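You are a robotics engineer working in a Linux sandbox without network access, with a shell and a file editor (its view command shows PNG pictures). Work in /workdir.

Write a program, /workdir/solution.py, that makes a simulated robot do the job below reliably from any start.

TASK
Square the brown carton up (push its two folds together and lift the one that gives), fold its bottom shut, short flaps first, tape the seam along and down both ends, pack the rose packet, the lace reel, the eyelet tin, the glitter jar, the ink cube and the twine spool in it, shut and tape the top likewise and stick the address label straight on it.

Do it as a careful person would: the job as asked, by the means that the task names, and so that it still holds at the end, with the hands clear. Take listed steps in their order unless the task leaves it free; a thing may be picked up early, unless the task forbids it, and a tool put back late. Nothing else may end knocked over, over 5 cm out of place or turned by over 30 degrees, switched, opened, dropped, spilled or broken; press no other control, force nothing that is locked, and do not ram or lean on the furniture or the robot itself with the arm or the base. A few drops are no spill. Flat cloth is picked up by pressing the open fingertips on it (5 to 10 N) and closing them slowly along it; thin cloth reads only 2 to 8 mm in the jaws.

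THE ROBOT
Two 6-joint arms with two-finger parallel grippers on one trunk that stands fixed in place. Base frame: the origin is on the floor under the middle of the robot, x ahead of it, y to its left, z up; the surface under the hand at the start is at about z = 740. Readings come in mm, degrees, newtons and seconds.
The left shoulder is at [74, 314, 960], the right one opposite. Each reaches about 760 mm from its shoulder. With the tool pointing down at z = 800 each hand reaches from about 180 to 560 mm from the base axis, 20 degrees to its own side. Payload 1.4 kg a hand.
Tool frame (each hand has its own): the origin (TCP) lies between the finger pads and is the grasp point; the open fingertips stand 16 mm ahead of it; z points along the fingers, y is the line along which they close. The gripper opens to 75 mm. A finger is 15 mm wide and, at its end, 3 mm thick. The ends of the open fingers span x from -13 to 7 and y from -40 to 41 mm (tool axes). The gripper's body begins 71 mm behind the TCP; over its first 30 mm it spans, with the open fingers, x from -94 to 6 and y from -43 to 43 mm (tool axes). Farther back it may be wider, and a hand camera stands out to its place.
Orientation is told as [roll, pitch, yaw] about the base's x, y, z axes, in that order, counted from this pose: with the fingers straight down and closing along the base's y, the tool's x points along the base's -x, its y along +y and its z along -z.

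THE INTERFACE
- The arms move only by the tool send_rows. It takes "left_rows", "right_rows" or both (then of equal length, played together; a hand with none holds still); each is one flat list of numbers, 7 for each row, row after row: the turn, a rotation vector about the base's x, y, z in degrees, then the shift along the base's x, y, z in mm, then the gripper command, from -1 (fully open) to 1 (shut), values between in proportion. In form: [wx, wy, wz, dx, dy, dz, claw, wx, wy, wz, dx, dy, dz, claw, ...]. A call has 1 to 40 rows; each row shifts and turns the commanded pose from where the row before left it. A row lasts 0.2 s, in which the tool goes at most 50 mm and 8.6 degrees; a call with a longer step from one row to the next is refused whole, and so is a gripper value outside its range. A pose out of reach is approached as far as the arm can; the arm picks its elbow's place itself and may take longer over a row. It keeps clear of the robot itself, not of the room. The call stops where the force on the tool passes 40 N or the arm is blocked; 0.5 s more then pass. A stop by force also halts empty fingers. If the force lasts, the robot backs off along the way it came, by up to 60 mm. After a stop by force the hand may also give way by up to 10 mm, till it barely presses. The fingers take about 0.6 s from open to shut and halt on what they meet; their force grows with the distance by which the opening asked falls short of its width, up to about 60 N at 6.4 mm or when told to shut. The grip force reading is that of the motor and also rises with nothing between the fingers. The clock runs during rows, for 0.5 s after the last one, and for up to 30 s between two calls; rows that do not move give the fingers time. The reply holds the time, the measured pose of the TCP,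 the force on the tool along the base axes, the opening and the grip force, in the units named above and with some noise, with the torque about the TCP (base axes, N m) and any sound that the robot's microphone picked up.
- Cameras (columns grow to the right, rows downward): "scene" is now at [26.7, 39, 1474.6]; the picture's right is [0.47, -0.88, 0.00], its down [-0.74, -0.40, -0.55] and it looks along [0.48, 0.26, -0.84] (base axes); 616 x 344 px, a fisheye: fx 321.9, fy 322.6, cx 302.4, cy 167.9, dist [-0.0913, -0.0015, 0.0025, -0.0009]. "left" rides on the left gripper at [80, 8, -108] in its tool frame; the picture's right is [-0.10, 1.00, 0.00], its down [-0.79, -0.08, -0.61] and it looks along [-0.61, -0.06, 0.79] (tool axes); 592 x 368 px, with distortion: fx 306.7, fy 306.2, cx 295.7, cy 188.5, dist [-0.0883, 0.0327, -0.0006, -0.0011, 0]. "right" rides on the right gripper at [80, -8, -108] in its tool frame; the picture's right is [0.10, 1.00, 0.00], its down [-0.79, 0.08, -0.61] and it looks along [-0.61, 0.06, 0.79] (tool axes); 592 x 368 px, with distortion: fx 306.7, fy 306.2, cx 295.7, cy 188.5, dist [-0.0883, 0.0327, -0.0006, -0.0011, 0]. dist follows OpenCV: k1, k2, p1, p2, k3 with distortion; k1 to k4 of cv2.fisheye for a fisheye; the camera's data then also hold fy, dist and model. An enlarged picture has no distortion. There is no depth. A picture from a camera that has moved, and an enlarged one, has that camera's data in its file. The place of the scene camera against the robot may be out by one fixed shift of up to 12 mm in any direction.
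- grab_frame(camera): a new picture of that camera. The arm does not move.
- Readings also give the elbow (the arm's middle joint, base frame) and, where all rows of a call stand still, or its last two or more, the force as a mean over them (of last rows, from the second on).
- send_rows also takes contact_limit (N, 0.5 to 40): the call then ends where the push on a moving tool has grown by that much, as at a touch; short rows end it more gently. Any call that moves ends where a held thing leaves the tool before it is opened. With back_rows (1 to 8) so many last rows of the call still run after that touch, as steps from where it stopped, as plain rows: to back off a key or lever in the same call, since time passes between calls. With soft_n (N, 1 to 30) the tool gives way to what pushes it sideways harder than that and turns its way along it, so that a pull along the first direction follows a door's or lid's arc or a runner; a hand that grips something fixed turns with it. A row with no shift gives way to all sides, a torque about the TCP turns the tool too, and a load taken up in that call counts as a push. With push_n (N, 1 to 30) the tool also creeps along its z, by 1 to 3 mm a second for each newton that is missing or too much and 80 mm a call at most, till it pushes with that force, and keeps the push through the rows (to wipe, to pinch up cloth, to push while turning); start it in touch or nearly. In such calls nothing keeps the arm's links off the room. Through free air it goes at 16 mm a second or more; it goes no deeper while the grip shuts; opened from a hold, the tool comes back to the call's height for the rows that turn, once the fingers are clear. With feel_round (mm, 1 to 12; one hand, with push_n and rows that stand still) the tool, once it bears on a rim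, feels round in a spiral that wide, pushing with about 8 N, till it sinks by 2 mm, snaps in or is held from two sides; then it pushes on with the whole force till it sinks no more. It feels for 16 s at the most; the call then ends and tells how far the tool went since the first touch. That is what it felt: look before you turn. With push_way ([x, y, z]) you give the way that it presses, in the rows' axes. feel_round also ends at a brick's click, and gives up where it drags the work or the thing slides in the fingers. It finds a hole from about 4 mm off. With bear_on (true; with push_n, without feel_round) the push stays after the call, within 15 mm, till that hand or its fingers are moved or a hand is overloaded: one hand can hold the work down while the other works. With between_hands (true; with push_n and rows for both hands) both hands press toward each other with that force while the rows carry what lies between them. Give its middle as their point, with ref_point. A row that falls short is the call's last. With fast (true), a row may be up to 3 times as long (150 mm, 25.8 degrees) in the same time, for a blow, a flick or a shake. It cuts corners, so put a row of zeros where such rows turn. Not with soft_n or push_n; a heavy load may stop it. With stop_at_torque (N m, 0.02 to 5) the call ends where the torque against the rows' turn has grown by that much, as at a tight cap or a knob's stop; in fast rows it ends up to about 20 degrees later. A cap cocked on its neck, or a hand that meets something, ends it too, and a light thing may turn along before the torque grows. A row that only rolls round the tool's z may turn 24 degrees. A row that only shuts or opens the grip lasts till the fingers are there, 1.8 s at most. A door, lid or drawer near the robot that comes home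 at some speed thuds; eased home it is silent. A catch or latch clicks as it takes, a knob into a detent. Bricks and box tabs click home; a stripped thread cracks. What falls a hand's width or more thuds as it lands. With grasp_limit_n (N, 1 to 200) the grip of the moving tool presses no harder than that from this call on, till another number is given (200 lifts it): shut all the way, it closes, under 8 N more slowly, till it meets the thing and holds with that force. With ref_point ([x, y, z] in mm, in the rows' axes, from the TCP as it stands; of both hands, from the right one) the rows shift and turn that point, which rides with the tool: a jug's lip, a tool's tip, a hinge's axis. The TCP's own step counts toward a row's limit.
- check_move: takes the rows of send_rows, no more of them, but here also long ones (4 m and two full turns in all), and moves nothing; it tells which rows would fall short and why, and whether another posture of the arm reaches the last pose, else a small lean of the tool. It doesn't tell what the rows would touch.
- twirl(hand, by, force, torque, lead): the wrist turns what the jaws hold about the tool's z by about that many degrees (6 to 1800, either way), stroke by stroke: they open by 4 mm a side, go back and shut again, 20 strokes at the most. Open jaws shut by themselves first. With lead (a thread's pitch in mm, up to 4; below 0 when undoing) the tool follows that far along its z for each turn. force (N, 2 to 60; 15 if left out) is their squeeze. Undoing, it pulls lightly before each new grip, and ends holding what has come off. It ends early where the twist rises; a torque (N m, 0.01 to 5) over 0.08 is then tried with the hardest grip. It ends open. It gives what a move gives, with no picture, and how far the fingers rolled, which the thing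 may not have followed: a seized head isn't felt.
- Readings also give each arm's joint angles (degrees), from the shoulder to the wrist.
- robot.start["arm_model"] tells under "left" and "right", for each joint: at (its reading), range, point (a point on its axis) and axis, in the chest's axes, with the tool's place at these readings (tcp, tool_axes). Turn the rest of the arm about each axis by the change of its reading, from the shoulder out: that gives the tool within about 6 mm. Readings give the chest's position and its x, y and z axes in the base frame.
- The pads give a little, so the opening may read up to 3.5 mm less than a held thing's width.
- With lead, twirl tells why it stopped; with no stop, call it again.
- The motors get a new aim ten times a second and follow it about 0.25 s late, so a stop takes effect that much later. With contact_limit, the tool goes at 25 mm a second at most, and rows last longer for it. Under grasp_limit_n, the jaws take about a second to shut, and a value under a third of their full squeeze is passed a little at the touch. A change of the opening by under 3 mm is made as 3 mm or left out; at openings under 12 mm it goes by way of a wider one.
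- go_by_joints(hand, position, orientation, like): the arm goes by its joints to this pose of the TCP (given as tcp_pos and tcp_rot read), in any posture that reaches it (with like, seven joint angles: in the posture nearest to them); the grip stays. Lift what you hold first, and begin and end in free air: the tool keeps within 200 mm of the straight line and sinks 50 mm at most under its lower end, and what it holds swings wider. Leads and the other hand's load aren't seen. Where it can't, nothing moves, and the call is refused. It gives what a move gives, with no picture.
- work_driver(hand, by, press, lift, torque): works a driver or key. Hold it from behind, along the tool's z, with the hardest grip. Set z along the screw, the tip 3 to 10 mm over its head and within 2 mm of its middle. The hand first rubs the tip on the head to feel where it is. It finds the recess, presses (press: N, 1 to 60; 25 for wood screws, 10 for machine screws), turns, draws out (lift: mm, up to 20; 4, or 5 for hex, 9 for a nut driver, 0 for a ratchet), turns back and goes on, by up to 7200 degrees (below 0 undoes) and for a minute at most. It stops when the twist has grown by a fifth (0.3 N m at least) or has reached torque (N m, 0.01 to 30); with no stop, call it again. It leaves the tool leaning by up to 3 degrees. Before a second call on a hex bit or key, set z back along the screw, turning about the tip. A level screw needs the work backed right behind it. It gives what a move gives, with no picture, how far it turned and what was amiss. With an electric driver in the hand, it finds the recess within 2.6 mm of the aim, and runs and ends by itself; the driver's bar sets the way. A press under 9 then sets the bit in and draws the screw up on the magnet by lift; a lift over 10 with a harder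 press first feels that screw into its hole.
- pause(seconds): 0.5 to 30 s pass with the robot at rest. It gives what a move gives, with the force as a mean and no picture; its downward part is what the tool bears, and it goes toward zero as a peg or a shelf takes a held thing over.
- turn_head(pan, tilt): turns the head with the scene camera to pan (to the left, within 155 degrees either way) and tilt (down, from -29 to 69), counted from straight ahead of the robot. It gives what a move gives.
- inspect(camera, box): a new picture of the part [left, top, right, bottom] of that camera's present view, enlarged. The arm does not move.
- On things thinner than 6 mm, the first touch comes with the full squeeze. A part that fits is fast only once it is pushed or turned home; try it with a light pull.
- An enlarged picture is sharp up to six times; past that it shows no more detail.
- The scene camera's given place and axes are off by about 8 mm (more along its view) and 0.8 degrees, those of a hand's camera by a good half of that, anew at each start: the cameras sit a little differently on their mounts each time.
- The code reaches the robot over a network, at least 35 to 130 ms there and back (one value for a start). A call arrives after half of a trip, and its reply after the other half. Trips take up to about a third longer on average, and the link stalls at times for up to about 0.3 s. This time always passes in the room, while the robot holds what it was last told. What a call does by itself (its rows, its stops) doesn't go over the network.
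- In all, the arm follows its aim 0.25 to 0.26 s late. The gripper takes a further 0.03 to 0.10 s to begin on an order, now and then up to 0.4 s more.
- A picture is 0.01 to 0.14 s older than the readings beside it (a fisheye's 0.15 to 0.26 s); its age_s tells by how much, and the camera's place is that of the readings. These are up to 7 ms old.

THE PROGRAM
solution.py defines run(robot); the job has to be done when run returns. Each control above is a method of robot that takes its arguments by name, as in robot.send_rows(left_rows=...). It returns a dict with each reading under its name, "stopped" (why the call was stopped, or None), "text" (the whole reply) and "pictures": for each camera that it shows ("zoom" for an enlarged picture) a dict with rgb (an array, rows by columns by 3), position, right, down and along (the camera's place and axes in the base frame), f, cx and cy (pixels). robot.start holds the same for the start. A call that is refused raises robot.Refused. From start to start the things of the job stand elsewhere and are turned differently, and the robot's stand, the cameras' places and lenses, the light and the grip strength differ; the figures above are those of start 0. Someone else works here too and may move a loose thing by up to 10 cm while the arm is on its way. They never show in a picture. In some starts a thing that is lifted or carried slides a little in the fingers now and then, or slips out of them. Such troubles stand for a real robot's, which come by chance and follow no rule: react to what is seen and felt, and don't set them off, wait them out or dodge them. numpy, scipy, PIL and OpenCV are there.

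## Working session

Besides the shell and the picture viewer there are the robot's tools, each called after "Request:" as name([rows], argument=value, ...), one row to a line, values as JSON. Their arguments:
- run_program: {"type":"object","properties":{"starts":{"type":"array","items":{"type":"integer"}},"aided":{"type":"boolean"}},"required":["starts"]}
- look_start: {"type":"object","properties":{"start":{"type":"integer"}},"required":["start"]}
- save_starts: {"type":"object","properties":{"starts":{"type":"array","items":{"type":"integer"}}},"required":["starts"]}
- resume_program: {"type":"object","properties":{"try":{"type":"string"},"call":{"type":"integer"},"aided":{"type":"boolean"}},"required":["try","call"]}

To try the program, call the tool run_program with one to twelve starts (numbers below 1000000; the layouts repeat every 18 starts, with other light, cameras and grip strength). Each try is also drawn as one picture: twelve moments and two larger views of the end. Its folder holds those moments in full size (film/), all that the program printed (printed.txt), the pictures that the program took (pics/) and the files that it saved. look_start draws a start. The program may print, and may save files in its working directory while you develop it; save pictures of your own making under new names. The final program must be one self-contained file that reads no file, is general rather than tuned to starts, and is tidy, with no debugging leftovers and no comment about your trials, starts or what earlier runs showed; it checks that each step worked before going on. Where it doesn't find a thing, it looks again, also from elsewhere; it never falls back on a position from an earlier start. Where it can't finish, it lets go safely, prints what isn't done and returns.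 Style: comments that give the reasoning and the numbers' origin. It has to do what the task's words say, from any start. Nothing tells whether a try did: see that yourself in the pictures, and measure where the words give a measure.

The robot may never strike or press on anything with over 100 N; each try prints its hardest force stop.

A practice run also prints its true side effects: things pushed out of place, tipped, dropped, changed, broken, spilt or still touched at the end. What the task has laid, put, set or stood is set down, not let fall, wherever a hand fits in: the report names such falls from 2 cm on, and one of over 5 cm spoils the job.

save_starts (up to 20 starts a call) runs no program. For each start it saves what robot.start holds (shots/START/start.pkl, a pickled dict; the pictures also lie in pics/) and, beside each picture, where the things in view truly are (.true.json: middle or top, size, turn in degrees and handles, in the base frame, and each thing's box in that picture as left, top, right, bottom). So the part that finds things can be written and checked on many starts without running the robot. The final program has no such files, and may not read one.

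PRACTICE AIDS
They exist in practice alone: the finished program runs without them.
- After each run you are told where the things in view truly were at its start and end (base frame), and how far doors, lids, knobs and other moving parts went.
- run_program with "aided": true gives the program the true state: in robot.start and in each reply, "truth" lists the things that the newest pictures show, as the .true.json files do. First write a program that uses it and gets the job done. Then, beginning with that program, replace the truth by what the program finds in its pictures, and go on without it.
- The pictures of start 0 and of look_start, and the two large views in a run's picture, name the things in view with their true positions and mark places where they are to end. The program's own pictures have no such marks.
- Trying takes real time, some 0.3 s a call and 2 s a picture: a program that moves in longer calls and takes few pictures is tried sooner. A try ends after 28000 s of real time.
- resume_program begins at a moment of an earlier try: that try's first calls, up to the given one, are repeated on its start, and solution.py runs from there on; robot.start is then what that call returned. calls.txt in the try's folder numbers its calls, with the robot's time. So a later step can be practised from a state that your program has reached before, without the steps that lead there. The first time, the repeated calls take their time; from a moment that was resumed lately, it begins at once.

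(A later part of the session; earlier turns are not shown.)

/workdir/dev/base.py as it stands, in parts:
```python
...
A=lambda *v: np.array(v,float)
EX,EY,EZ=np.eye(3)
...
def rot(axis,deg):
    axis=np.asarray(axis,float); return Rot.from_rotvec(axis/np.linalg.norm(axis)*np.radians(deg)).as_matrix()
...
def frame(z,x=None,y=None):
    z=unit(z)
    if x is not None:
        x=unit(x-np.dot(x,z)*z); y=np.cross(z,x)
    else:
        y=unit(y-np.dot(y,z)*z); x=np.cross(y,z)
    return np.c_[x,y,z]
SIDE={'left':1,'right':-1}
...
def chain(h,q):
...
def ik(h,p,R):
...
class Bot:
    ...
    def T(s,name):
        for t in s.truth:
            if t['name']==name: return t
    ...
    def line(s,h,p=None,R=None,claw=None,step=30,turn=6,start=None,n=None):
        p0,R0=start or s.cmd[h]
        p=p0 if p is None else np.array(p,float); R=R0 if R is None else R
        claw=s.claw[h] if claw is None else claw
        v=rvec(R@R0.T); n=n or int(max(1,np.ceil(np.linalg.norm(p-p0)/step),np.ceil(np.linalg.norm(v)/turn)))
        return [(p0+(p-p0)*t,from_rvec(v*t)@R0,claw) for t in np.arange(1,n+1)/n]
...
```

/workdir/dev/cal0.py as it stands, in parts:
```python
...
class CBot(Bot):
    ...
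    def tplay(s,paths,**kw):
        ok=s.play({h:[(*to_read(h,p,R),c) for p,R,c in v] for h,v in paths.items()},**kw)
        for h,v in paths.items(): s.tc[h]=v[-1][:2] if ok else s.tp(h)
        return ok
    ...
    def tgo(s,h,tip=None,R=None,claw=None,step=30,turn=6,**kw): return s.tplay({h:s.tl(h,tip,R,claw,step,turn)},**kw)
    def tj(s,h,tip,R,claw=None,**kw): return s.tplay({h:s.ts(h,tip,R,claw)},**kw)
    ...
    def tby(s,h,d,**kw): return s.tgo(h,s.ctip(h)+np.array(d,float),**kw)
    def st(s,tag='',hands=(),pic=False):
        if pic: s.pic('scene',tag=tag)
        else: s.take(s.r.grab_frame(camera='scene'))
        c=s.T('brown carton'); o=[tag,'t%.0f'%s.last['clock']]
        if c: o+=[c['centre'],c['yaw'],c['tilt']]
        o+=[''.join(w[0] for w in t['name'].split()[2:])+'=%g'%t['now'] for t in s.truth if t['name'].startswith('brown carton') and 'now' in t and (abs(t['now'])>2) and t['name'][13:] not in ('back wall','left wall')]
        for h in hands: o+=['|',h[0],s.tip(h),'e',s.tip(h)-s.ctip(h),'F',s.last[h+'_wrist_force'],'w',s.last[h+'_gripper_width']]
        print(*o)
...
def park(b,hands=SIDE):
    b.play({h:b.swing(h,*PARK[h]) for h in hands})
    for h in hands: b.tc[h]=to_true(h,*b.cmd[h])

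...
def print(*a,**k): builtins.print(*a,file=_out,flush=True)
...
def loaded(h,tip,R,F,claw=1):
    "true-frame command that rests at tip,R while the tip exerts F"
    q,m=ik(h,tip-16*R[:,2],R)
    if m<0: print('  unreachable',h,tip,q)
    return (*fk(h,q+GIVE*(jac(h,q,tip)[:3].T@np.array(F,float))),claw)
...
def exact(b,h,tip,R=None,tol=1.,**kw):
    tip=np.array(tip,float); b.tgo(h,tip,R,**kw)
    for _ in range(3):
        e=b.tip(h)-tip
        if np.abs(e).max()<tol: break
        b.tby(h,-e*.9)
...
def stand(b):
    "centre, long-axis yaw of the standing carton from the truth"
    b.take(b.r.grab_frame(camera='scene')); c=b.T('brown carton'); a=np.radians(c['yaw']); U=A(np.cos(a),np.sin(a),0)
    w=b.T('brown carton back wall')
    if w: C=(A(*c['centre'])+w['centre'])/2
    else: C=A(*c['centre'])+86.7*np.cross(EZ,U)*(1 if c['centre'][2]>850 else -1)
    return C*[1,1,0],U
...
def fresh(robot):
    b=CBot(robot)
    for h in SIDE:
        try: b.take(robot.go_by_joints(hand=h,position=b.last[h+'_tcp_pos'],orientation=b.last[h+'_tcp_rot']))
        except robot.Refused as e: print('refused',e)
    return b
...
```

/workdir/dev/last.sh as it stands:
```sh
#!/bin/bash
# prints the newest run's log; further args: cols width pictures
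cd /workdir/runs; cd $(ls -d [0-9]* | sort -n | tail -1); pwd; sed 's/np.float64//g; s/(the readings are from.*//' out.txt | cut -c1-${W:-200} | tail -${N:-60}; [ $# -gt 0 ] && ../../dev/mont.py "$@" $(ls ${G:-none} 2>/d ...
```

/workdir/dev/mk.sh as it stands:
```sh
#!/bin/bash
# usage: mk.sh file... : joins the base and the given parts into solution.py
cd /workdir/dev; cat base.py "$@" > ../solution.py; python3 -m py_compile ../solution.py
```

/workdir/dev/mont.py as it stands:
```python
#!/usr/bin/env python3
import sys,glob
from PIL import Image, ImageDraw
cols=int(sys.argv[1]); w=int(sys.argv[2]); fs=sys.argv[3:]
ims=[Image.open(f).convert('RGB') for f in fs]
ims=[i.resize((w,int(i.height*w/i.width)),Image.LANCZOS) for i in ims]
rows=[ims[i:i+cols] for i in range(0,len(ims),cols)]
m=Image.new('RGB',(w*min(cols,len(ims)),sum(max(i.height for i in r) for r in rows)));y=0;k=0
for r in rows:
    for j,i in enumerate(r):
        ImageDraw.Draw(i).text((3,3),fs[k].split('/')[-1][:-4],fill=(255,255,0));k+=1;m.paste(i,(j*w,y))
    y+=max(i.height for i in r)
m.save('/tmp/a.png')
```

View /tmp/a.png

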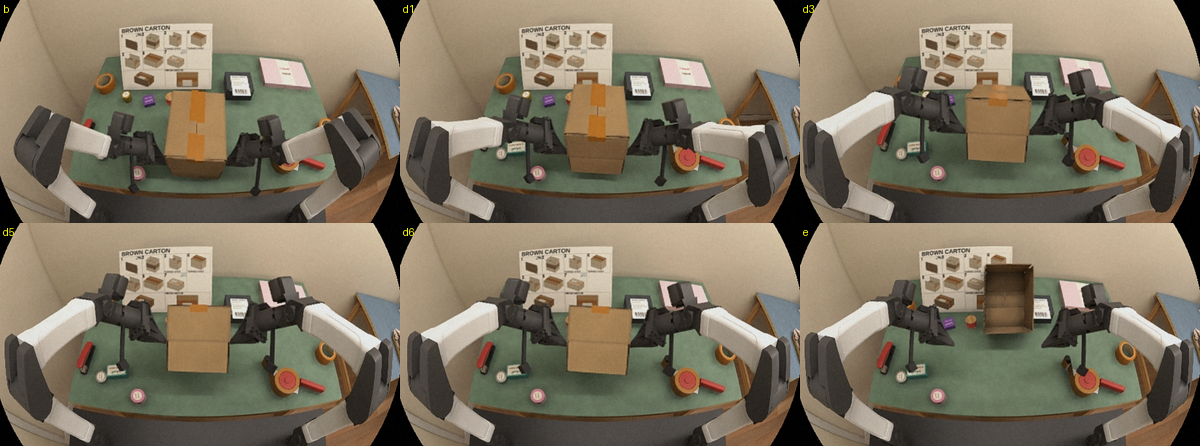

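```bash
cd /workdir/dev; cat > e28.py <<'E'
def run(robot):
    b=fresh(robot); C,U=stand(b); U=U*np.sign(U[0]); N=np.cross(EZ,U); print(C,U); b.st('0',SIDE)
    def go(c,th,F,out=0,step=4):
        goal={h:loaded(h,*side(h,c,th,out),-SIDE[h]*F*N,1) for h in SIDE}
        n=max(len(b.line(h,g[0],g[1],None,step,4,b.tc[h])) for h,g in goal.items())
        return b.tplay({h:[(p,R,g[2]) for p,R,_ in b.line(h,g[0],g[1],start=b.tc[h],n=n)] for h,g in goal.items()})
    def side(h,c,th,out):
        n=N*SIDE[h]; t=np.radians(45); R=rot(N,th-45)@frame(-n*np.sin(t)-EZ*np.cos(t),x=-U); return c+n*(91+out),R
    c=C-80*U+813*EZ; F=7
    go(c+60*EZ,20,0,50,20); go(c,0,0,20,10); go(c,0,0); b.st('a',SIDE); go(c,0,F); b.st('b',SIDE,True)
    c1=A(372,0,0)
    for j,th in enumerate((10,25,40,55,70,85,90)):
        a=np.radians(th); z=740+204*np.sin(a)+73*np.cos(a)+(12 if 20<th<90 else -1)
        go((c+(c1-c)*th/90)*[1,1,0]+z*EZ,th,F,step=6); b.st(f'd{j}',SIDE,True)
    c=c1+z*EZ; go(c,90,0); b.st('e0'); go(c,90,0,40); b.st('e',[],True)
    b.tby('right',[0,-80,50]); park(b,['right']); b.tby('left',[0,80,80])
    b.st('f'); t=b.T('brown carton'); print(t)
    V=rot(EZ,c_yaw(b,t))@EX; N=np.cross(EZ,V); W=A(*t['centre'][:2],0)+87*N; print(W,V)
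    al=np.radians(38); R=rot(N,8)@frame(np.cos(al)*V-np.sin(al)*N,x=np.sin(al)*V+np.cos(al)*N)
    tip=W-107*V+985*EZ
    b.tj('left',tip-55*R[:,2]+[0,0,70],rot(N,10)@R,-.3); exact(b,'left',tip-55*R[:,2],R); b.st('g',['left'],True)
    b.tgo('left',tip,step=10); b.tplay({'left':[(*b.tc['left'],1)]*6},grasp_limit_n=30); b.st('h',['left'],True)
    C0=W+863.5*EZ; R0=rot(N,8); rel=tip-C0; Rrel=R0.T@R; y0=np.degrees(np.arctan2(V[1],V[0]))
    def at(p,yaw,C): M=rot(EZ,yaw)@rot(N,p); return C+M@rel,M@Rrel
    for p,yaw in ((12,0),(25,0),(45,10),(65,30),(85,60),(90,90-y0)):
        a=np.radians(p); C=A(380,-20,740+54*np.sin(a)+124*np.cos(a)+min(30,p))
        b.tgo('left',*at(p,yaw,C),step=15,turn=4); b.st(f'u{p}',[],True)
    b.tgo('left',*at(90,90-y0,A(380,-20,795)),step=5); b.st('z',['left'])
    b.tplay({'left':[(*b.tc['left'],-.2)]*4}); b.tby('left',-60*b.tc['left'][1][:,2],step=10); b.st('q',['left'],True); print(b.T('brown carton'))
def c_yaw(b,t): return (t['yaw']+45)%90-45
E
./mk.sh cal0.py e28.py
```

```text
(no output)
```

Request:
resume_program(try="043_start0", call=336, aided=true)

```text
start 0: the program ran to its end; ended at 521 s after 57 calls; force stops 0; side effects: none; picture: runs/047_start0/film.png
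truly, at the start (base frame, mm): brown carton middle [405.0, 35.0, 742.0], turned -90.0 degrees; rose packet middle [387.0, 220.0, 757.0], turned 75.0 degrees; brown carton inside top [360.0, 35.0, 828.0], turned -90.0 degrees; lace reel middle [267.0, 219.0, 753.0], turned 16.0 degrees; eyelet tin middle [332.0, 386.0, 753.0], turned 11.0 degrees; glitter jar middle [620.0, 325.0, 759.0], turned 45.0 degrees; ink cube middle [603.0, 218.0, 752.0], turned 109.0 degrees; twine spool middle [607.0, 117.0, 759.0], turned -140.0 degrees; address label middle [640.0, -180.0, 815.0], turned -90.0 degrees; brown carton back bottom flap middle [311.0, -135.0, 752.0], turned to 0.0 degrees (shut 90.0, open 0.0); brown carton front bottom flap middle [311.0, 35.0, 742.0], turned to 0.0 degrees (shut 90.0, open 0.0); brown carton left bottom flap middle [315.0, 70.0, 749.0], turned to 0.0 degrees (shut 90.0, open 0.0); brown carton back wall middle [405.0, -135.0, 752.0], turned to 178.0 degrees (shut 90.0, open 0.0); brown carton left wall middle [405.0, 70.0, 749.0], turned to 2.0 degrees (shut 90.0, open 0.0); brown carton back top flap middle [499.0, -135.0, 752.0], turned to 0.0 degrees (shut 90.0, open 0.0); second stapler arm middle [417.0, 485.0, 781.0], turned to -0.0 degrees (shut 0.0, open 9.0)
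truly, at the end (base frame, mm): brown carton middle [554.0, -52.0, 790.0], turned 168.0 degrees; rose packet middle [364.0, 318.0, 757.0], turned 100.0 degrees; lace reel middle [267.0, 219.0, 753.0], turned 16.0 degrees; eyelet tin middle [332.0, 386.0, 753.0], turned 11.0 degrees; glitter jar middle [620.0, 325.0, 759.0], turned 45.0 degrees; ink cube middle [603.0, 218.0, 752.0], turned 109.0 degrees; twine spool middle [606.0, 117.0, 759.0], turned -140.0 degrees; address label middle [640.0, -180.0, 815.0], turned -90.0 degrees; brown carton right top flap middle [444.0, 32.0, 900.0], turned to -0.3 degrees (shut 90.0, open 0.0); brown carton right wall middle [449.0, 56.0, 813.0], turned to 87.9 degrees (shut 90.0, open 0.0); brown carton back top flap middle [577.0, 88.0, 926.0], turned to 1.3 degrees (shut 90.0, open 0.0); brown carton back wall middle [583.0, 113.0, 836.0], turned to 92.1 degrees (shut 90.0, open 0.0); brown carton front top flap middle [549.0, -75.0, 881.0], turned to 0.7 degrees (shut 90.0, open 0.0); brown carton back bottom flap middle [577.0, 86.0, 776.0], turned to 90.4 degrees (shut 90.0, open 0.0); brown carton front bottom flap middle [566.0, 2.0, 753.0], turned to 90.3 degrees (shut 90.0, open 0.0); red tape gun middle [304.0, -372.0, 769.0], turned 65.0 degrees
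truly, parts that move: brown carton back bottom flap turns from 90 (shut) to 0 (open) degrees: 0 at the start, 0 to 90.5 on the way, 90.4 at the end; brown carton front bottom flap turns from 90 (shut) to 0 (open) degrees: 0 at the start, 0 to 90.4 on the way, 90.3 at the end; brown carton left bottom flap turns from 90 (shut) to 0 (open) degrees: 0 at the start, 0 to 98.1 on the way, 93.7 at the end; brown carton back wall turns from 90 (shut) to 0 (open) degrees: 178 at the start, 92.1 to 178 on the way, 92.1 at the end; brown carton left wall turns from 90 (shut) to 0 (open) degrees: 2 at the start, 2 to 87.9 on the way, 87.9 at the end; brown carton back top flap turns from 90 (shut) to 0 (open) degrees: 0 at the start, 0 to 1.6 on the way, 1.3 at the end; second stapler arm turns from 0 (shut) to 9 (open) degrees: -0 at the start, -0 to -0 on the way, -0 at the end; brown carton front top flap turns from 90 (shut) to 0 (open) degrees: 0.6 at the start, 0.6 to 1 on the way, 0.7 at the end
```

```bash
cd /workdir; N=60 W=300 G='d1.png d4.png d6.png e.png h.png u45.png u85.png q.png' dev/last.sh 4 320 | sed 's/ [a-z]*bf=[0-9.]*//g; s/ rw=[0-9.]*//'
```

```text
/workdir/runs/047_start0
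[386.    4.5   0. ] [ 1. -0.  0.]
0 t454 [380.0, -82.0, 876.0] -2.0 90 | l [387.6 115.9 875.4] e [-0.2 -0.3  0.1] F [0.3, 1.1, 0.1] w 0.0 | r [ 379.  -106.4  875.7] e [-0.2  0.1  0.1] F [0.7, -0.4, -1.7] w 50.8
  ! right hand out of reach, approached as far as the arm can: row 4 (row 4: the arm would meet the robot's body; short by 6.0 mm and 2.0 degrees)
  stopped: None
  ! right hand out of reach, approached as far as the arm can: row 1 (row 1: the arm would meet the robot's body; short by 4.0 mm and 1.0 degrees)
  stopped: None
a t462 [380.0, -82.0, 876.0] -2.0 90 | l [310.3 128.  837.2] e [0. 0. 0.] F [0.9, 1.4, 1.5] w 0.0 | r [ 301.3 -120.   844.4] e [0. 0. 0.] F [0.3, -0.3, 1.7] w 0.0
  ! right hand out of reach, approached as far as the arm can: row 2 (row 2: the arm would meet the robot's body; short by 4.0 mm and 1.0 degrees)
  stopped: None
b t464 [380.0, -82.0, 876.0] -2.0 90 | l [308.6 121.4 834.2] e [0. 0. 0.] F [1.1, 1.1, 1.4] w 0.0 | r [ 300.8 -118.4  843.8] e [0. 0. 0.] F [-0.4, -1.1, 1.2] w 0.0
d0 t466 [382.0, -81.0, 876.0] -2.0 90 | l [314.   94.9 850.8] e [ 1.7  5.7 -3. ] F [-1.3, 4.5, -0.1] w 0.0 | r [308.3 -80.6 851.2] e [ 0.6 -4.9 -3.5] F [-0.4, -4.7, -1.9] w 0.0
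d1 t469 [400.0, -82.0, 906.0] -1.0 89 | l [325.5  93.6 908.8] e [ 1.   5.5 -3.5] F [-3.7, 1.5, -0.9] w 0.0 | r [321.4 -83.7 907.5] e [ 1.9 -6.1 -5. ] F [-2.2, -2.5, -0.7] w 0.0
d2 t471 [408.0, -84.0, 919.0] -2.0 89 | l [338.8  93.4 943.8] e [ 1.8  6.4 -3.4] F [-4.6, 3.9, -1.3] w 0.0 | r [331.6 -84.3 942.3] e [ 0.  -5.2 -4.7] F [2.0, -3.1, -2.1] w 0.0
d3 t473 [414.0, -84.0, 924.0] -1.0 90 | l [349.5  92.2 962.7] e [-0.1  6.6 -6.3] F [-3.9, 3.1, -0.5] w 0.0 | r [343.9 -85.8 962.9] e [ 0.1 -5.3 -5.8] F [1.6, -2.7, -1.7] w 0.0
d4 t475 [419.0, -85.0, 921.0] -1.0 89 | l [362.3  92.  972.1] e [-0.1  7.8 -4.2] F [-5.2, 3.1, -0.6] w 0.0 | r [355.8 -86.4 970.5] e [-0.5 -4.7 -5.6] F [-5.9, -3.4, -2.2] w 0.0
  unreachable left [371.5  91.3 961.6] [ 11.   52.3  57.5 102.2  39.7  10.8]
  unreachable right [365.2 -90.5 961.6] [10.4 46.4 67.7 94.3 38.  15.5]
  unreachable left [375.   95.1 981.2] [11.5 44.3 66.6 92.3 37.4 13.1] -4.342906828338599
  ! left hand out of reach, approached as far as the arm can: row 2 (row 2: joint 4 at its end (1 is at the shoulder); short by 4.0 mm and 4.0 degrees)
  stopped: None
d5 t476 [426.0, -83.0, 917.0] 1.0 89 | l [364.   91.6 969.1] e [0. 0. 0.] F [4.9, 3.5, 1.7] w 0.0 | r [361.7 -86.7 966.1] e [0. 0. 0.] F [-6.0, -4.2, -0.6] w 0.0
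  unreachable left [375.2  90.9 943. ] [ 10.8  58.6  53.3 105.7  39.2   9.9]
  unreachable right [368.8 -90.9 943. ] [10.1 52.4 64.4 97.5 37.2 14.2]
  unreachable left [373.2 101.1 974.5] [11.2 43.4 68.3 90.8 39.5 13. ] -2.778125097760153
  ! left hand out of reach, approached as far as the arm can: row 1 (row 1: joint 4 at its end (1 is at the shoulder); short by 4.0 mm and 3.0 degrees)
  stopped: None
d6 t477 [426.0, -84.0, 916.0] 1.0 89 | l [363.8  90.8 968.3] e [0. 0. 0.] F [2.4, 3.3, 1.5] w 0.0 | r [361.8 -87.4 964.8] e [0. 0. 0.] F [-6.7, -4.2, 0.1] w 0.0
  unreachable left [375.2  90.9 943. ] [ 10.8  58.6  53.3 105.7  39.2   9.9]
  unreachable right [368.8 -90.9 943. ] [10.1 52.4 64.4 97.5 37.2 14.2]
  unreachable left [371.3 102.1 974.6] [11.2 42.4 69.5 89.9 39.9 13. ] -1.9026311758575503
  ! right hand out of reach, approached as far as the arm can: row 4 (row 4: joint 4 at its end (1 is at the shoulder); short by 4.0 mm and 1.0 degrees)
  stopped: None
e0 t478 [425.0, -84.0, 915.0] 2.0 88
  unreachable left [376.6 130.9 943. ] [  5.7  58.8  53.7 109.6  42.4   3.9]
  unreachable right [ 367.4 -130.9  943. ] [  4.8  52.3  65.5 101.7  40.4   7.5]
  unreachable left [369.1 103.7 967.7] [10.9 43.4 70.4 90.2 39.7 13.4] -2.2143079546089837
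  ! left hand out of reach, approached as far as the arm can: row 1 (row 1: joint 4 at its end (1 is at the shoulder); short by 3.0 mm and 1.0 degrees)
  stopped: None
e t479 [426.0, -85.0, 915.0] 2.0 88
  unreachable right [ 369.7 -121.4  976.1] [ 7.7 44.  70.2 95.  39.  13.2] -6.994699351085046
  ! right hand out of reach, approached as far as the arm can: row 1 (row 1: joint 4 at its end (1 is at the shoulder); short by 25.0 mm and 0.0 degrees)
  stopped: None
  unreachable left [368.5 120.5 986.4] [ 8.5 41.5 69.1 94.4 40.6 11. ] -6.424080666224299
  ! left hand out of reach, approached as far as the arm can: row 1 (row 1: joint 4 at its end (1 is at the shoulder); short by 26.0 mm and 0.0 degrees)
  stopped: None
f t485 [554.0, -50.0, 790.0] 168.0 74
{'name': 'brown carton', 'centre': [554.0, -50.0, 790.0], 'size': [240.0, 101.0, 4.0], 'yaw': 168.0, 'tilt': 74, 'foot_top_z': [741.0, 839.0]}
[572.1  35.1   0. ] [ 1.  -0.2  0. ]
g t494 [554.0, -50.0, 790.0] 168.0 74 | l [431.8  99.  990.3] e [ 2.2  0.1 -2.4] F [0.9, 0.5, 1.1] w 49.0
h t500 [554.0, -50.0, 790.0] 168.0 74 | l [468.5  58.6 984. ] e [ 1.1  1.2 -1. ] F [0.3, -0.6, 0.2] w 0.0
u12 t504 [554.0, -50.0, 790.0] 168.0 74
u25 t505 [554.0, -50.0, 790.0] 168.0 74
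u45 t507 [554.0, -50.0, 790.0] 168.0 74
u65 t510 [554.0, -50.0, 790.0] 168.0 74
u85 t512 [553.0, -49.0, 792.0] 168.0 75
u90 t515 [554.0, -52.0, 790.0] 168.0 75
z t517 [554.0, -52.0, 790.0] 168.0 75 | l [379.9 100.3 902.7] e [-0.1 -1.2  0.7] F [0.4, 0.4, 1.2] w 0.0
q t521 [554.0, -52.0, 790.0] 168.0 75 | l [345.5 101.6 947.7] e [ 2.5  0.1 -1.5] F [0.7, -0.6, -1.2] w 44.5
{'name': 'brown carton', 'centre': [554.0, -52.0, 790.0], 'size': [240.0, 101.0, 4.0], 'yaw': 168.0, 'tilt': 75, 'foot_top_z': [741.0, 839.0]}
```

View /tmp/a.png

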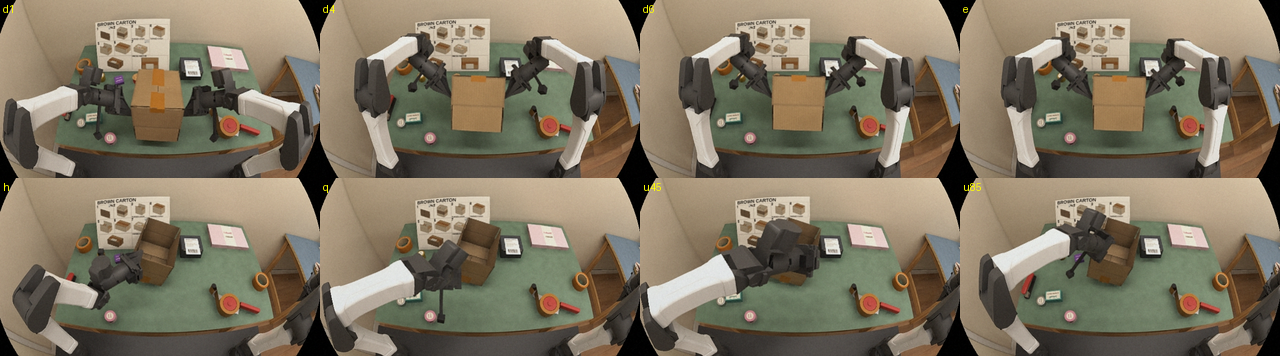

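```bash
cd /workdir/dev; cat bodyfit.py | head -60; cat cal2.py; cat cal1.py
```

```text
exec(open('/workdir/dev/base.py').read())
import re
D=pickle.load(open('/workdir/runs/017_start0/D.pkl','rb'))
X=[];Y=[];why={}
for qs,t in D:
    m=re.search(r'\(row (\d+): ([^;]*)',t); k=int(m[1])-1 if m else len(qs)
    if m: why[m[2]]=why.get(m[2],0)+1
    if m and 'body' not in m[2]: continue
    for q in qs[max(0,k-3):k]: X.append(q);Y.append(0)
    if m: X.append(qs[k]);Y.append(1)
print(why,len(Y),sum(Y)); Y=np.array(Y)
def pts(q):
    p,R,P,Ax,Rs=chain('left',q)
    T=lambda *v:p+R@A(*v)
    return dict(elbow=P[2],fore=(P[2]+P[3])/2,j4=P[3],j5=P[4],j6=P[5],motor=T(-44,0,-110),cam=T(80,8,-108),back=T(-90,0,-60),tip=T(0,0,16),ra=T(-44,43,-70),rb=T(-44,-43,-70))
PP=[pts(q) for q in X]
ks=list(PP[0]); im=np.full((2*400,6*300,3),255,np.uint8)
for i,k in enumerate(ks):
    ox,oy=(i%6)*300,(i//6)*400
    for g in range(0,300,50): cv2.line(im,(ox+g,oy),(ox+g,oy+400),(220,220,220) if g!=50 else (0,0,0))
    for g in range(700,1300,100): cv2.line(im,(ox,int(oy+400-(g-680)*.6)),(ox+300,int(oy+400-(g-680)*.6)),(220,220,220))
    for y in (0,1):
      for P,l in zip(PP,Y):
        if l==y and -50<P[k][0]<250: cv2.circle(im,(int(ox+50+P[k][0]),int(oy+400-(P[k][2]-680)*.6)),2,(0,0,255) if l else (0,160,0),-1)
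    cv2.putText(im,k,(ox+5,oy+15),0,.5,(0,0,0))
cv2.imwrite('/tmp/a.png',im)
from scipy.optimize import minimize
ks=['fore','j4','j5','j6','motor','cam','back','tip','ra','rb']
M=np.array([[P[k] for k in ks] for P in PP])
def clear(x):
    X0,Z0,mx,mr,br=x[:5]; r=x[5:]
    d=np.stack([M[...,0]-X0,M[...,2]-Z0],-1); box=np.linalg.norm(np.maximum(d,0),axis=-1)+np.minimum(d.max(-1),0)
    mast=np.hypot(M[...,0]-mx,M[...,1])-mr
    sh=np.linalg.norm(np.stack([np.hypot(M[...,0]-60,M[...,1]-300),np.maximum(M[...,2]-980,0)],-1),axis=-1)-br
    return np.stack([box-r,mast-r,sh-r],-1)
r0=A(40,40,40,40,35,20,15,10,20,20)
def f(x):
    c=clear(x).min((1,2)); return np.logaddexp(0,np.where(Y,c,-c)/2).sum()+((x[5:]-r0)**2).sum()/300
best=min((minimize(f,np.r_[a,b,-40,30,45,r0],method='Powell') for a in (120,160) for b in (860,890)),key=lambda r:r.fun)
x=best.x; c=clear(x); print(best.fun,x[:5],dict(zip(ks,x[5:].round()))); m=c.min((1,2))
print('fail but clear',np.sort(m[Y==1])[-10:],'ok but hit',np.sort(m[Y==0])[:10])
print([(ks[i//3],i%3) for i in c.reshape(len(c),-1).argmin(1)[Y==1]])
from cal1 import *
import sys
np.set_printoptions(precision=2)
E=pickle.load(open('/tmp/e.pkl','rb'))
P,N,T=flat_edges()
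NP=24
def cam_of(l,v):
    c=l['pic'];h=l['cam']
    if h=='scene': return moved(c,v[3:6],from_rvec(v[6:9]))
    a,m,sg,ba=v[9+NP*(h=='right'):][:NP].reshape(4,6)
    q=l['q'][h];p0,R0=l['fk'];p1,R1=fk(h,q+a+(SAG+sg)*l['tau'])
    c=moved(c,R0@m[:3],R0@from_rvec(m[3:])@R0.T)
    c=moved(c,p1-p0,R1@R0.T,p0)
    return moved(c,ba[:3],from_rvec(ba[3:]),A(60,300*SIDE[h],919))
SAG=A(0,.05,.2,.36,.4,0)
for l,*_ in E:
    if l['cam']!='scene': l['fk']=fk(l['cam'],l['q'][l['cam']]);l['tau']=tau(l['cam'],l['q'][l['cam']])
    l['img']=brown(l['pic']);l['mask']=finger_mask(l['pic'])*(l['cam']!='scene')
def world(v,P): return P@rot(EZ,-90+v[2]).T+A(405+v[0],35+v[1],740)
for name,cs,bs,br in (('free carton',20,1e-3,1e-3),('fixed',1e-2,1e-3,1e-3),('fixed+base',1e-2,3,.5)):
    sig=np.r_[cs,cs,cs/5,8,8,8,.8,.8,.8,np.tile(np.r_[[1.5]*6,[3]*3,[.4]*3,[1e-3,.1,.15,.2,.2,1e-3],[bs]*3,[br]*3],2)]
    v=np.zeros(len(sig));obs=[(l,p,m,n) for l,p,m,n in E]
    for it,(sc,reach) in enumerate(((3,0),(1.5,5),(.7,3),(.5,3))):
        if reach:
            obs=[]
            for l,*_ in E:
                Rc=rot(EZ,-90);m,n,ok=find_edges(cam_of(l,v),l['img'],world(v,P),N@Rc.T,T@Rc.T,reach,10);ok&=sample(l['mask'],m[None])[0]==0
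                obs.append((l,P[ok],m[ok],n[ok]))
        f=lambda v:np.concatenate([((project(cam_of(l,v),world(v,p))-m)*n).sum(1) for l,p,m,n in obs])/3
        v=gn(f,v,sig,sc/3,3) if 0 else gn(lambda v:f(v)*3,v,sig/3,sc,3)
    print(name,np.percentile(abs(f(v)*3),[50,75,90]),len(f(v)));print(v[:9]);print(v[9:].reshape(8,6))
    for h,tip,R in (('left',A(405,160,743),rpy(10,0,0)),('right',A(405,-260,738),rpy(25,0,0))):
        a,m,sg,ba=v[9+NP*(h=='right'):][:NP].reshape(4,6)
        q=ik(h,tip-16*R[:,2],R)[0];OFF={'left':A(.78,.2,-.6,-1.26,-.3,-.72),'right':A(-.62,.14,-.86,.8,.95,.38)}
        q=q-OFF[h]-SAG*tau(h,q);p,Rt=fk(h,q+a+(SAG+sg)*tau(h,q));p=p+16*Rt[:,2];o=A(60,300*SIDE[h],919);print(h,tip,o+ba[:3]+from_rvec(ba[3:])@(p-o))
from base import *
def tau(h,q):
    p,Rt,P,Ax,Rs=chain(h,q)
    ms=[(1,1.47,(P[1]+P[2])/2),(2,.98,(P[2]+P[3])/2),(3,.47,(P[3]+P[4])/2),(4,.4,P[4]*.3+P[5]*.7),(5,.8,p-100*Rt[:,2]-35*Rt[:,0])]
    return np.array([sum(np.dot(Ax[i],np.cross(c-P[i],-9.81*m*EZ))/1000 for k,m,c in ms if k>=i) for i in range(6)])
def table_tint(rgb):
    im=rgb[::3,::3].astype(float)+4;a=np.log(im[...,0]/im[...,1]);b=np.log(im[...,1]/im[...,2])
    g=(a<-.01)&(b>.1)&(im[...,1]>50)
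    return np.exp(np.median(a[g])) if g.sum()>50 else .9
def brown(c):
    im=c['rgb'].astype(np.float32);return im[...,0]-table_tint(c['rgb'])*im[...,1]
def sample(img,uv):
    uv=uv.astype(np.float32);return cv2.remap(img,uv[...,0],uv[...,1],cv2.INTER_LINEAR,borderMode=cv2.BORDER_REPLICATE)
def outline(segs,step=6):
    P=[];N=[];Tn=[]
    for a,b,n in segs:
        a,b=np.array(a,float),np.array(b,float);k=max(2,int(np.linalg.norm(b-a)/step))
        for t in (np.arange(k)+.5)/k: P.append(a+(b-a)*t);N.append(n);Tn.append(unit(b-a))
    return np.array(P),np.array(N,float),np.array(Tn)
def flat_edges():
    S=[];zt=13.8
    zl=lambda u:7+(u+120)*.04
    for s in (-1,1):
        S+=[((56,137*s,zt),(284,137*s,zt),(0,s,0)),((287,56*s,zt),(287,134*s,zt),(1,0,0)),((53,56*s,zt),(53,134*s,zt),(-1,0,0)),
            ((47,52*s,zt),(47,130*s,zt),(1,0,0)),((-117,52*s,7),(-117,130*s,7),(-1,0,0)),((-114,133.5*s,7),(44,133.5*s,zt),(0,s,0))]
    return outline(S)
def find_edges(c,img,P,N,T,reach,minc):
    uv=project(c,P);t=project(c,P+T)-uv;t/=np.linalg.norm(t,axis=1)[:,None];n=np.c_[-t[:,1],t[:,0]]
    n*=np.sign(((project(c,P+N)-uv)*n).sum(1))[:,None]
    H,W=img.shape;depth=(P-c['position'])@c['along']
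    dirn=depth/np.linalg.norm(P-c['position'],axis=1)
    s=np.arange(-reach-3,reach+3.1,.5)
    prof=sum(sample(img,uv[:,None]+s[None,:,None]*n[:,None]+k*t[:,None]) for k in (-1.5,0,1.5))/3
    k=np.exp(-np.linspace(-3,3,13)**2/2)*np.linspace(-3,3,13);k/=k[k>0].sum()
    d=-np.stack([prof[:,i:i+13]@k for i in range(len(s)-12)],1);s=s[6:-6]
    i=np.argmax(d*np.exp(-(s/reach)**2/2),1);r=np.arange(len(P));i=np.clip(i,1,len(s)-2)
    a,b,e=d[r,i-1],d[r,i],d[r,i+1]
    off=s[i]+.5*np.clip((a-e)/(2*(a-2*b+e)-1e-6),-1,1)
    m=uv+off[:,None]*n
    ok=(b>minc)&(dirn>.55)&(m[:,0]>4)&(m[:,0]<W-5)&(m[:,1]>4)&(m[:,1]<H-5)&(abs(off)<reach-.6)
    return m,n,ok
def finger_mask(c):
    im=cv2.blur(c['rgb'].astype(np.float32),(3,3));m=(im.max(2)<80)&(im.max(2)-im.min(2)<22)
    m=cv2.morphologyEx(m.astype(np.uint8),cv2.MORPH_OPEN,np.ones((9,9)))
    return cv2.dilate(m,np.ones((13,13)))
def moved(c,dp,R,about=None):
    about=c['position'] if about is None else about
    return dict(c,position=about+R@(c['position']-about)+dp,right=R@c['right'],down=R@c['down'],along=R@c['along'])
def gn(f,x,sig,scale,its=4):
    for _ in range(its):
        r=f(x);J=np.array([(f(x+1e-3*s*e)-r)/(1e-3*s) for s,e in zip(sig,np.eye(len(x)))]).T
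        w=1/(1+(r/scale)**2)**2/scale**2
        x=x-np.linalg.solve(J.T@(J*w[:,None])+np.diag(1/sig**2),J.T@(w*r)+x/sig**2)
    return x
def register(c,P,N,T,hand=True):
    img=brown(c);mask=finger_mask(c) if hand else np.zeros(img.shape,np.uint8)
    if hand:
        valid=cv2.erode(1-mask,np.ones((1,1)))
    x=np.zeros(6);sig=A(5,5,5,2,2,2);minc=.25*np.percentile(img[img>15],50)
    for reach in (24,16,10,6,4,3):
        cam=moved(c,x[:3],from_rvec(x[3:]))
        m,n,ok=find_edges(cam,img,P,N,T,reach,minc)
        ok&=sample(mask,m[None])[0]==0
        f=lambda x:((project(moved(c,x[:3],from_rvec(x[3:])),P[ok])-m[ok])*n[ok]).sum(1)
        x=gn(f,x,sig,reach/3)
    return x,m,n,ok,f(x)
if __name__=='__main__':
    L=pickle.load(open('../runs/004_start0/log.pkl','rb'))
    P,N,T=flat_edges();Rc=rot(EZ,-90);Pw=P@Rc.T+A(405,35,740)
    out=[];ims=[]
    for l in L[:35]:
        c=l['pic']
        if l['cam']=='scene' and 'model' in c: continue
        if (brown(c)>15).sum()<3000: continue
        x,m,n,ok,r=register(c,Pw,N@Rc.T,T@Rc.T,l['cam']!='scene')
        print(l['cam'],x,ok.sum(),'%.2f'%np.median(abs(r)) if ok.sum() else '',(abs(r)>1).sum())
        out.append((l,P[ok],m[ok],n[ok]))
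        im=c['rgb'].copy()
        for u in project(moved(c,x[:3],from_rvec(x[3:])),Pw[ok]): cv2.circle(im,(int(u[0]+.5),int(u[1]+.5)),1,(0,0,255),-1)
        ims.append(im[:368,:592])
    pickle.dump(out,open('/tmp/e.pkl','wb'))
```

```bash
cd /workdir/dev; cat >> base.py <<'E'
def body(h,q):
    p,R,P,Ax,Rs=chain(h,q); T=lambda *v:p+R@A(*v)
    M=np.array([(P[2]+P[3])/2,P[3],P[4],P[5],T(-44,0,-110),T(80,8*SIDE[h],-108),T(-90,0,-60),T(0,0,16),T(-44,43,-70),T(-44,-43,-70)]); r=A(49,33,19,37,35,16,13,18,28,28)
    d=np.stack([M[:,0]-174,M[:,2]-853],-1); box=np.linalg.norm(np.maximum(d,0),axis=-1)+np.minimum(d.max(-1),0)
    mast=np.hypot(M[:,0]+35,M[:,1])-32
    sh=np.linalg.norm(np.stack([np.hypot(M[:,0]-60,M[:,1]-300*SIDE[h]),np.maximum(M[:,2]-980,0)],-1),axis=-1)-66
    return (np.minimum(np.minimum(box,mast),sh)-r).min()
def room(h,tip,R):
    q,m=ik(h,np.array(tip,float)-16*R[:,2],R); return round(m),round(body(h,q))
E
python3 - <<'E'
exec(open('base.py').read())
for t in (45,55,65):
  for th in (-30,-15,0):
    R=rot(EY,th)@frame(-EY*np.sin(np.radians(t))-EZ*np.cos(np.radians(t)),x=-EX)
    print(t,th,[room('left',p,R) for p in ((270,92,863),(300,92,863),(300,140,863),(360,92,1005),(400,92,1005),(400,140,1005),(400,92,955))])
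E
```

```text
45 -30 [(16, 25), (22, 28), (22, 28), (52, 138), (51, 160), (46, 160), (51, 142)]
45 -15 [(27, 53), (34, 58), (34, 58), (43, 164), (40, 192), (33, 182), (48, 175)]
45 0 [(38, 77), (45, 87), (43, 87), (27, 188), (22, 222), (15, 207), (33, 207)]
55 -30 [(14, 10), (21, 20), (23, 20), (40, 133), (39, 155), (34, 160), (39, 140)]
55 -15 [(24, 36), (31, 45), (34, 45), (37, 157), (36, 184), (33, 179), (36, 169)]
55 0 [(34, 60), (35, 72), (33, 72), (33, 176), (29, 211), (18, 198), (34, 198)]
65 -30 [(14, -6), (21, 19), (22, 19), (28, 130), (27, 153), (23, 163), (27, 141)]
65 -15 [(23, 18), (27, 34), (23, 34), (26, 153), (25, 178), (23, 177), (25, 165)]
65 0 [(25, 41), (24, 56), (23, 56), (24, 167), (24, 201), (19, 191), (24, 190)]
```

```bash
cd /workdir/dev; python3 - <<'E'
s=open('e28.py').read()
s=s.replace("t=np.radians(45); R=rot(N,th-45)@","t=np.radians(48); R=rot(N,th/6-15)@")
s=s.replace("c=C-80*U+813*EZ; F=7","c=C-80*U+863*EZ; F=7").replace("go(c+60*EZ,20,","go(c+40*EZ,0,")
a=s.index("    c1=A(372"); z=s.index("    c=c1+z*EZ")
s=s[:a]+"""    c1=A(420,0,0)
    for j,(f,z) in enumerate(((0,885),(.2,930),(.45,965),(.7,985),(.85,998),(1,998),(1,970),(1,955),(1,942))):
        go((c+(c1-c)*f)*[1,1,0]+z*EZ,90*f,F,step=6); b.st(f'd{j}',SIDE,True)
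"""+s[z:]
open('e28.py','w').write(s)
E
./mk.sh cal0.py e28.py
```

```text
(no output)
```

Request:
resume_program(try="043_start0", call=336, aided=true)

```text
start 0: the program ran to its end; ended at 525 s after 60 calls; force stops 0; side effects: none; picture: runs/048_start0/film.png
truly, at the start (base frame, mm): brown carton middle [405.0, 35.0, 742.0], turned -90.0 degrees; rose packet middle [387.0, 220.0, 757.0], turned 75.0 degrees; brown carton inside top [360.0, 35.0, 828.0], turned -90.0 degrees; lace reel middle [267.0, 219.0, 753.0], turned 16.0 degrees; eyelet tin middle [332.0, 386.0, 753.0], turned 11.0 degrees; glitter jar middle [620.0, 325.0, 759.0], turned 45.0 degrees; ink cube middle [603.0, 218.0, 752.0], turned 109.0 degrees; twine spool middle [607.0, 117.0, 759.0], turned -140.0 degrees; address label middle [640.0, -180.0, 815.0], turned -90.0 degrees; brown carton back bottom flap middle [311.0, -135.0, 752.0], turned to 0.0 degrees (shut 90.0, open 0.0); brown carton front bottom flap middle [311.0, 35.0, 742.0], turned to 0.0 degrees (shut 90.0, open 0.0); brown carton left bottom flap middle [315.0, 70.0, 749.0], turned to 0.0 degrees (shut 90.0, open 0.0); brown carton back wall middle [405.0, -135.0, 752.0], turned to 178.0 degrees (shut 90.0, open 0.0); brown carton left wall middle [405.0, 70.0, 749.0], turned to 2.0 degrees (shut 90.0, open 0.0); brown carton back top flap middle [499.0, -135.0, 752.0], turned to 0.0 degrees (shut 90.0, open 0.0); second stapler arm middle [417.0, 485.0, 781.0], turned to -0.0 degrees (shut 0.0, open 9.0)
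truly, at the end (base frame, mm): rose packet middle [364.0, 318.0, 757.0], turned 100.0 degrees; brown carton inside top [392.0, -17.0, 921.0], turned 0.0 degrees; lace reel middle [267.0, 219.0, 753.0], turned 16.0 degrees; eyelet tin middle [332.0, 386.0, 753.0], turned 11.0 degrees; glitter jar middle [620.0, 325.0, 759.0], turned 45.0 degrees; ink cube middle [603.0, 218.0, 752.0], turned 109.0 degrees; twine spool middle [607.0, 117.0, 759.0], turned -140.0 degrees; address label middle [640.0, -180.0, 815.0], turned -90.0 degrees; brown carton back bottom flap middle [398.0, 26.0, 927.0], turned to 90.5 degrees (shut 90.0, open 0.0); brown carton back wall middle [397.0, 70.0, 876.0], turned to 92.1 degrees (shut 90.0, open 0.0); brown carton left bottom flap middle [316.0, -19.0, 918.0], turned to 97.4 degrees (shut 90.0, open 0.0); brown carton left wall middle [273.0, -18.0, 876.0], turned to 87.9 degrees (shut 90.0, open 0.0); brown carton front bottom flap middle [392.0, -61.0, 927.0], turned to 90.4 degrees (shut 90.0, open 0.0); brown carton back top flap middle [397.0, 69.0, 783.0], turned to 0.2 degrees (shut 90.0, open 0.0); brown carton left top flap middle [273.0, -18.0, 787.0], turned to 0.0 degrees (shut 90.0, open 0.0); brown carton right wall middle [517.0, -17.0, 876.0], turned to 87.9 degrees (shut 90.0, open 0.0)
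truly, parts that move: brown carton back bottom flap turns from 90 (shut) to 0 (open) degrees: 0 at the start, 0 to 90.5 on the way, 90.5 at the end; brown carton front bottom flap turns from 90 (shut) to 0 (open) degrees: 0 at the start, 0 to 90.4 on the way, 90.4 at the end; brown carton left bottom flap turns from 90 (shut) to 0 (open) degrees: 0 at the start, 0 to 98.1 on the way, 97.4 at the end; brown carton back wall turns from 90 (shut) to 0 (open) degrees: 178 at the start, 92.1 to 178 on the way, 92.1 at the end; brown carton left wall turns from 90 (shut) to 0 (open) degrees: 2 at the start, 2 to 87.9 on the way, 87.9 at the end; brown carton back top flap turns from 90 (shut) to 0 (open) degrees: 0 at the start, 0 to 1.6 on the way, 0.2 at the end; second stapler arm turns from 0 (shut) to 9 (open) degrees: -0 at the start, -0 to -0 on the way, -0 at the end; brown carton front top flap turns from 90 (shut) to 0 (open) degrees: 0.6 at the start, 0.6 to 0.6 on the way, 0.6 at the end
```

```bash
cd /workdir; N=60 W=300 G='d1.png d5.png d8.png e.png h.png u45.png u85.png q.png' dev/last.sh 4 320 | sed 's/ [a-z]*bf=[0-9.]*//g; s/ rw=[0-9.]*//'
```

```text
/workdir/runs/048_start0
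[386.    4.5   0. ] [ 1. -0.  0.]
0 t454 [380.0, -82.0, 876.0] -2.0 90 | l [387.6 115.9 875.4] e [-0.2 -0.3  0.1] F [0.3, 1.1, 0.1] w 0.0 | r [ 379.  -106.4  875.7] e [-0.2  0.1  0.1] F [0.7, -0.4, -1.7] w 50.8
a t463 [380.0, -82.0, 876.0] -2.0 90 | l [308.1  98.7 863.7] e [-1.1  0.4  0.7] F [1.3, 0.2, 0.5] w 0.0 | r [301.5 -84.1 863.8] e [-1.4 -0.4  0.8] F [-1.2, -0.6, 0.9] w 0.0
b t465 [380.0, -82.0, 877.0] -2.0 90 | l [306.8  95.1 867. ] e [-0.   3.9 -3.8] F [-2.7, 3.1, -0.3] w 0.0 | r [301.2 -81.7 866.3] e [-0.5 -5.  -4.6] F [-1.3, -2.7, -1.2] w 0.0
d0 t466 [380.0, -81.0, 876.0] -2.0 90 | l [308.4  95.2 889.5] e [ 1.6  4.  -3.3] F [0.2, 1.7, -1.6] w 0.0 | r [301.4 -81.7 888.6] e [-0.2 -5.  -4.3] F [1.4, -2.4, -1.9] w 0.0
d1 t469 [387.0, -82.0, 876.0] -2.0 90 | l [328.6  90.  937.7] e [-1.   0.4 -0.1] F [-3.0, 0.1, 0.0] w 0.0 | r [325.6 -80.7 937.3] e [ 1.3 -2.5 -0.5] F [-4.1, 0.2, -0.4] w 0.0
d2 t471 [387.0, -82.0, 876.0] -2.0 90 | l [357.5  88.4 973. ] e [-0.8  0.8  0.1] F [-2.5, 0.0, -1.4] w 0.0 | r [352.3 -80.3 972.8] e [-0.5 -0.5  0.1] F [-2.5, -0.8, -0.7] w 0.0
d3 t473 [387.0, -82.0, 876.0] -2.0 90 | l [385.9  85.7 993.3] e [-1.2  0.2  0.4] F [-3.9, -0.7, -2.5] w 0.0 | r [380.9 -80.4 993.8] e [-0.5  1.1  1.1] F [-4.4, -1.1, -1.5] w 0.0
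d4 t475 [387.0, -82.0, 876.0] -2.0 90 | l [ 403.7   84.7 1007.9] e [-0.7  0.5  2. ] F [-2.5, -0.6, -1.2] w 0.0 | r [ 397.   -81.  1006.5] e [-1.6  1.4  0.8] F [-5.4, 1.1, -2.7] w 0.0
d5 t476 [387.0, -82.0, 876.0] -2.0 90 | l [ 420.5   83.9 1006.7] e [-1.2  1.   0.8] F [-6.5, -1.5, -1.8] w 0.0 | r [ 416.5  -81.9 1006.2] e [0.6 1.5 0.5] F [-5.7, -0.5, -2.2] w 0.0
d6 t478 [387.0, -82.0, 876.0] -2.0 90 | l [420.6  83.4 978.9] e [-1.1  0.5  0.9] F [0.3, -0.4, 1.3] w 0.0 | r [414.8 -82.9 979.4] e [-1.1  0.5  1.6] F [0.1, -0.2, 1.5] w 0.0
d7 t479 [387.0, -82.0, 876.0] -2.0 90 | l [421.4  83.  964. ] e [-0.4  0.1  1. ] F [2.8, -0.1, 1.9] w 0.0 | r [415.1 -82.6 964.4] e [-0.9  0.7  1.6] F [-0.6, 0.6, 1.0] w 0.0
d8 t481 [387.0, -82.0, 876.0] -2.0 90 | l [422.8  83.  952.3] e [1.  0.1 2.3] F [-0.3, 0.3, 1.4] w 0.0 | r [416.  -83.8 950.5] e [ 0.  -0.5  0.7] F [0.4, -0.6, 1.1] w 0.0
e0 t482 [387.0, -82.0, 876.0] -2.0 90
e t485 [387.0, -82.0, 876.0] -2.0 90
  unreachable left [ 425.   222.8 1032.7] [ -6.2  37.1  56.   95.9  42.6 -12.1] -7.866524034174333
  ! left hand out of reach, approached as far as the arm can: row 4 (row 4: joint 4 at its end (1 is at the shoulder); short by 24.0 mm and 0.0 degrees)
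  stopped: None
f t492 [387.0, -82.0, 876.0] -2.0 90
{'name': 'brown carton', 'centre': [387.0, -82.0, 876.0], 'size': [240.0, 101.0, 4.0], 'yaw': -2.0, 'tilt': 90, 'foot_top_z': [826.0, 927.0]}
[390.    4.9   0. ] [ 1. -0.  0.]
g t500 [387.0, -82.0, 876.0] -2.0 90 | l [240.9  43.8 991.5] e [ 1.6 -0.4  1.3] F [1.0, -0.8, 0.8] w 49.0
h t506 [387.0, -82.0, 876.0] -2.0 90 | l [283.8   8.6 985.3] e [ 0.7 -0.   0.3] F [-0.3, 0.5, 0.2] w 0.0
u12 t508 [387.0, -82.0, 876.0] -2.0 90
u25 t509 [387.0, -82.0, 876.0] -2.0 90
u45 t511 [387.0, -82.0, 876.0] -2.0 90
u65 t514 [387.0, -82.0, 876.0] -2.0 90
u85 t516 [387.0, -82.0, 876.0] -2.0 90
u90 t519 [387.0, -82.0, 876.0] -2.0 90
z t521 [386.0, -82.0, 876.0] -2.0 90 | l [381.4 101.8 904.3] e [1.4 0.3 2.3] F [0.1, 0.1, 1.8] w 0.0
q t524 [392.0, -104.0, 876.0] 0.0 90 | l [345.3 100.9 949. ] e [ 2.2 -0.6 -0.3] F [-0.1, 0.9, -1.9] w 44.5
{'name': 'brown carton', 'centre': [392.0, -104.0, 876.0], 'size': [240.0, 101.0, 4.0], 'yaw': 0.0, 'tilt': 90, 'foot_top_z': [826.0, 927.0]}
```

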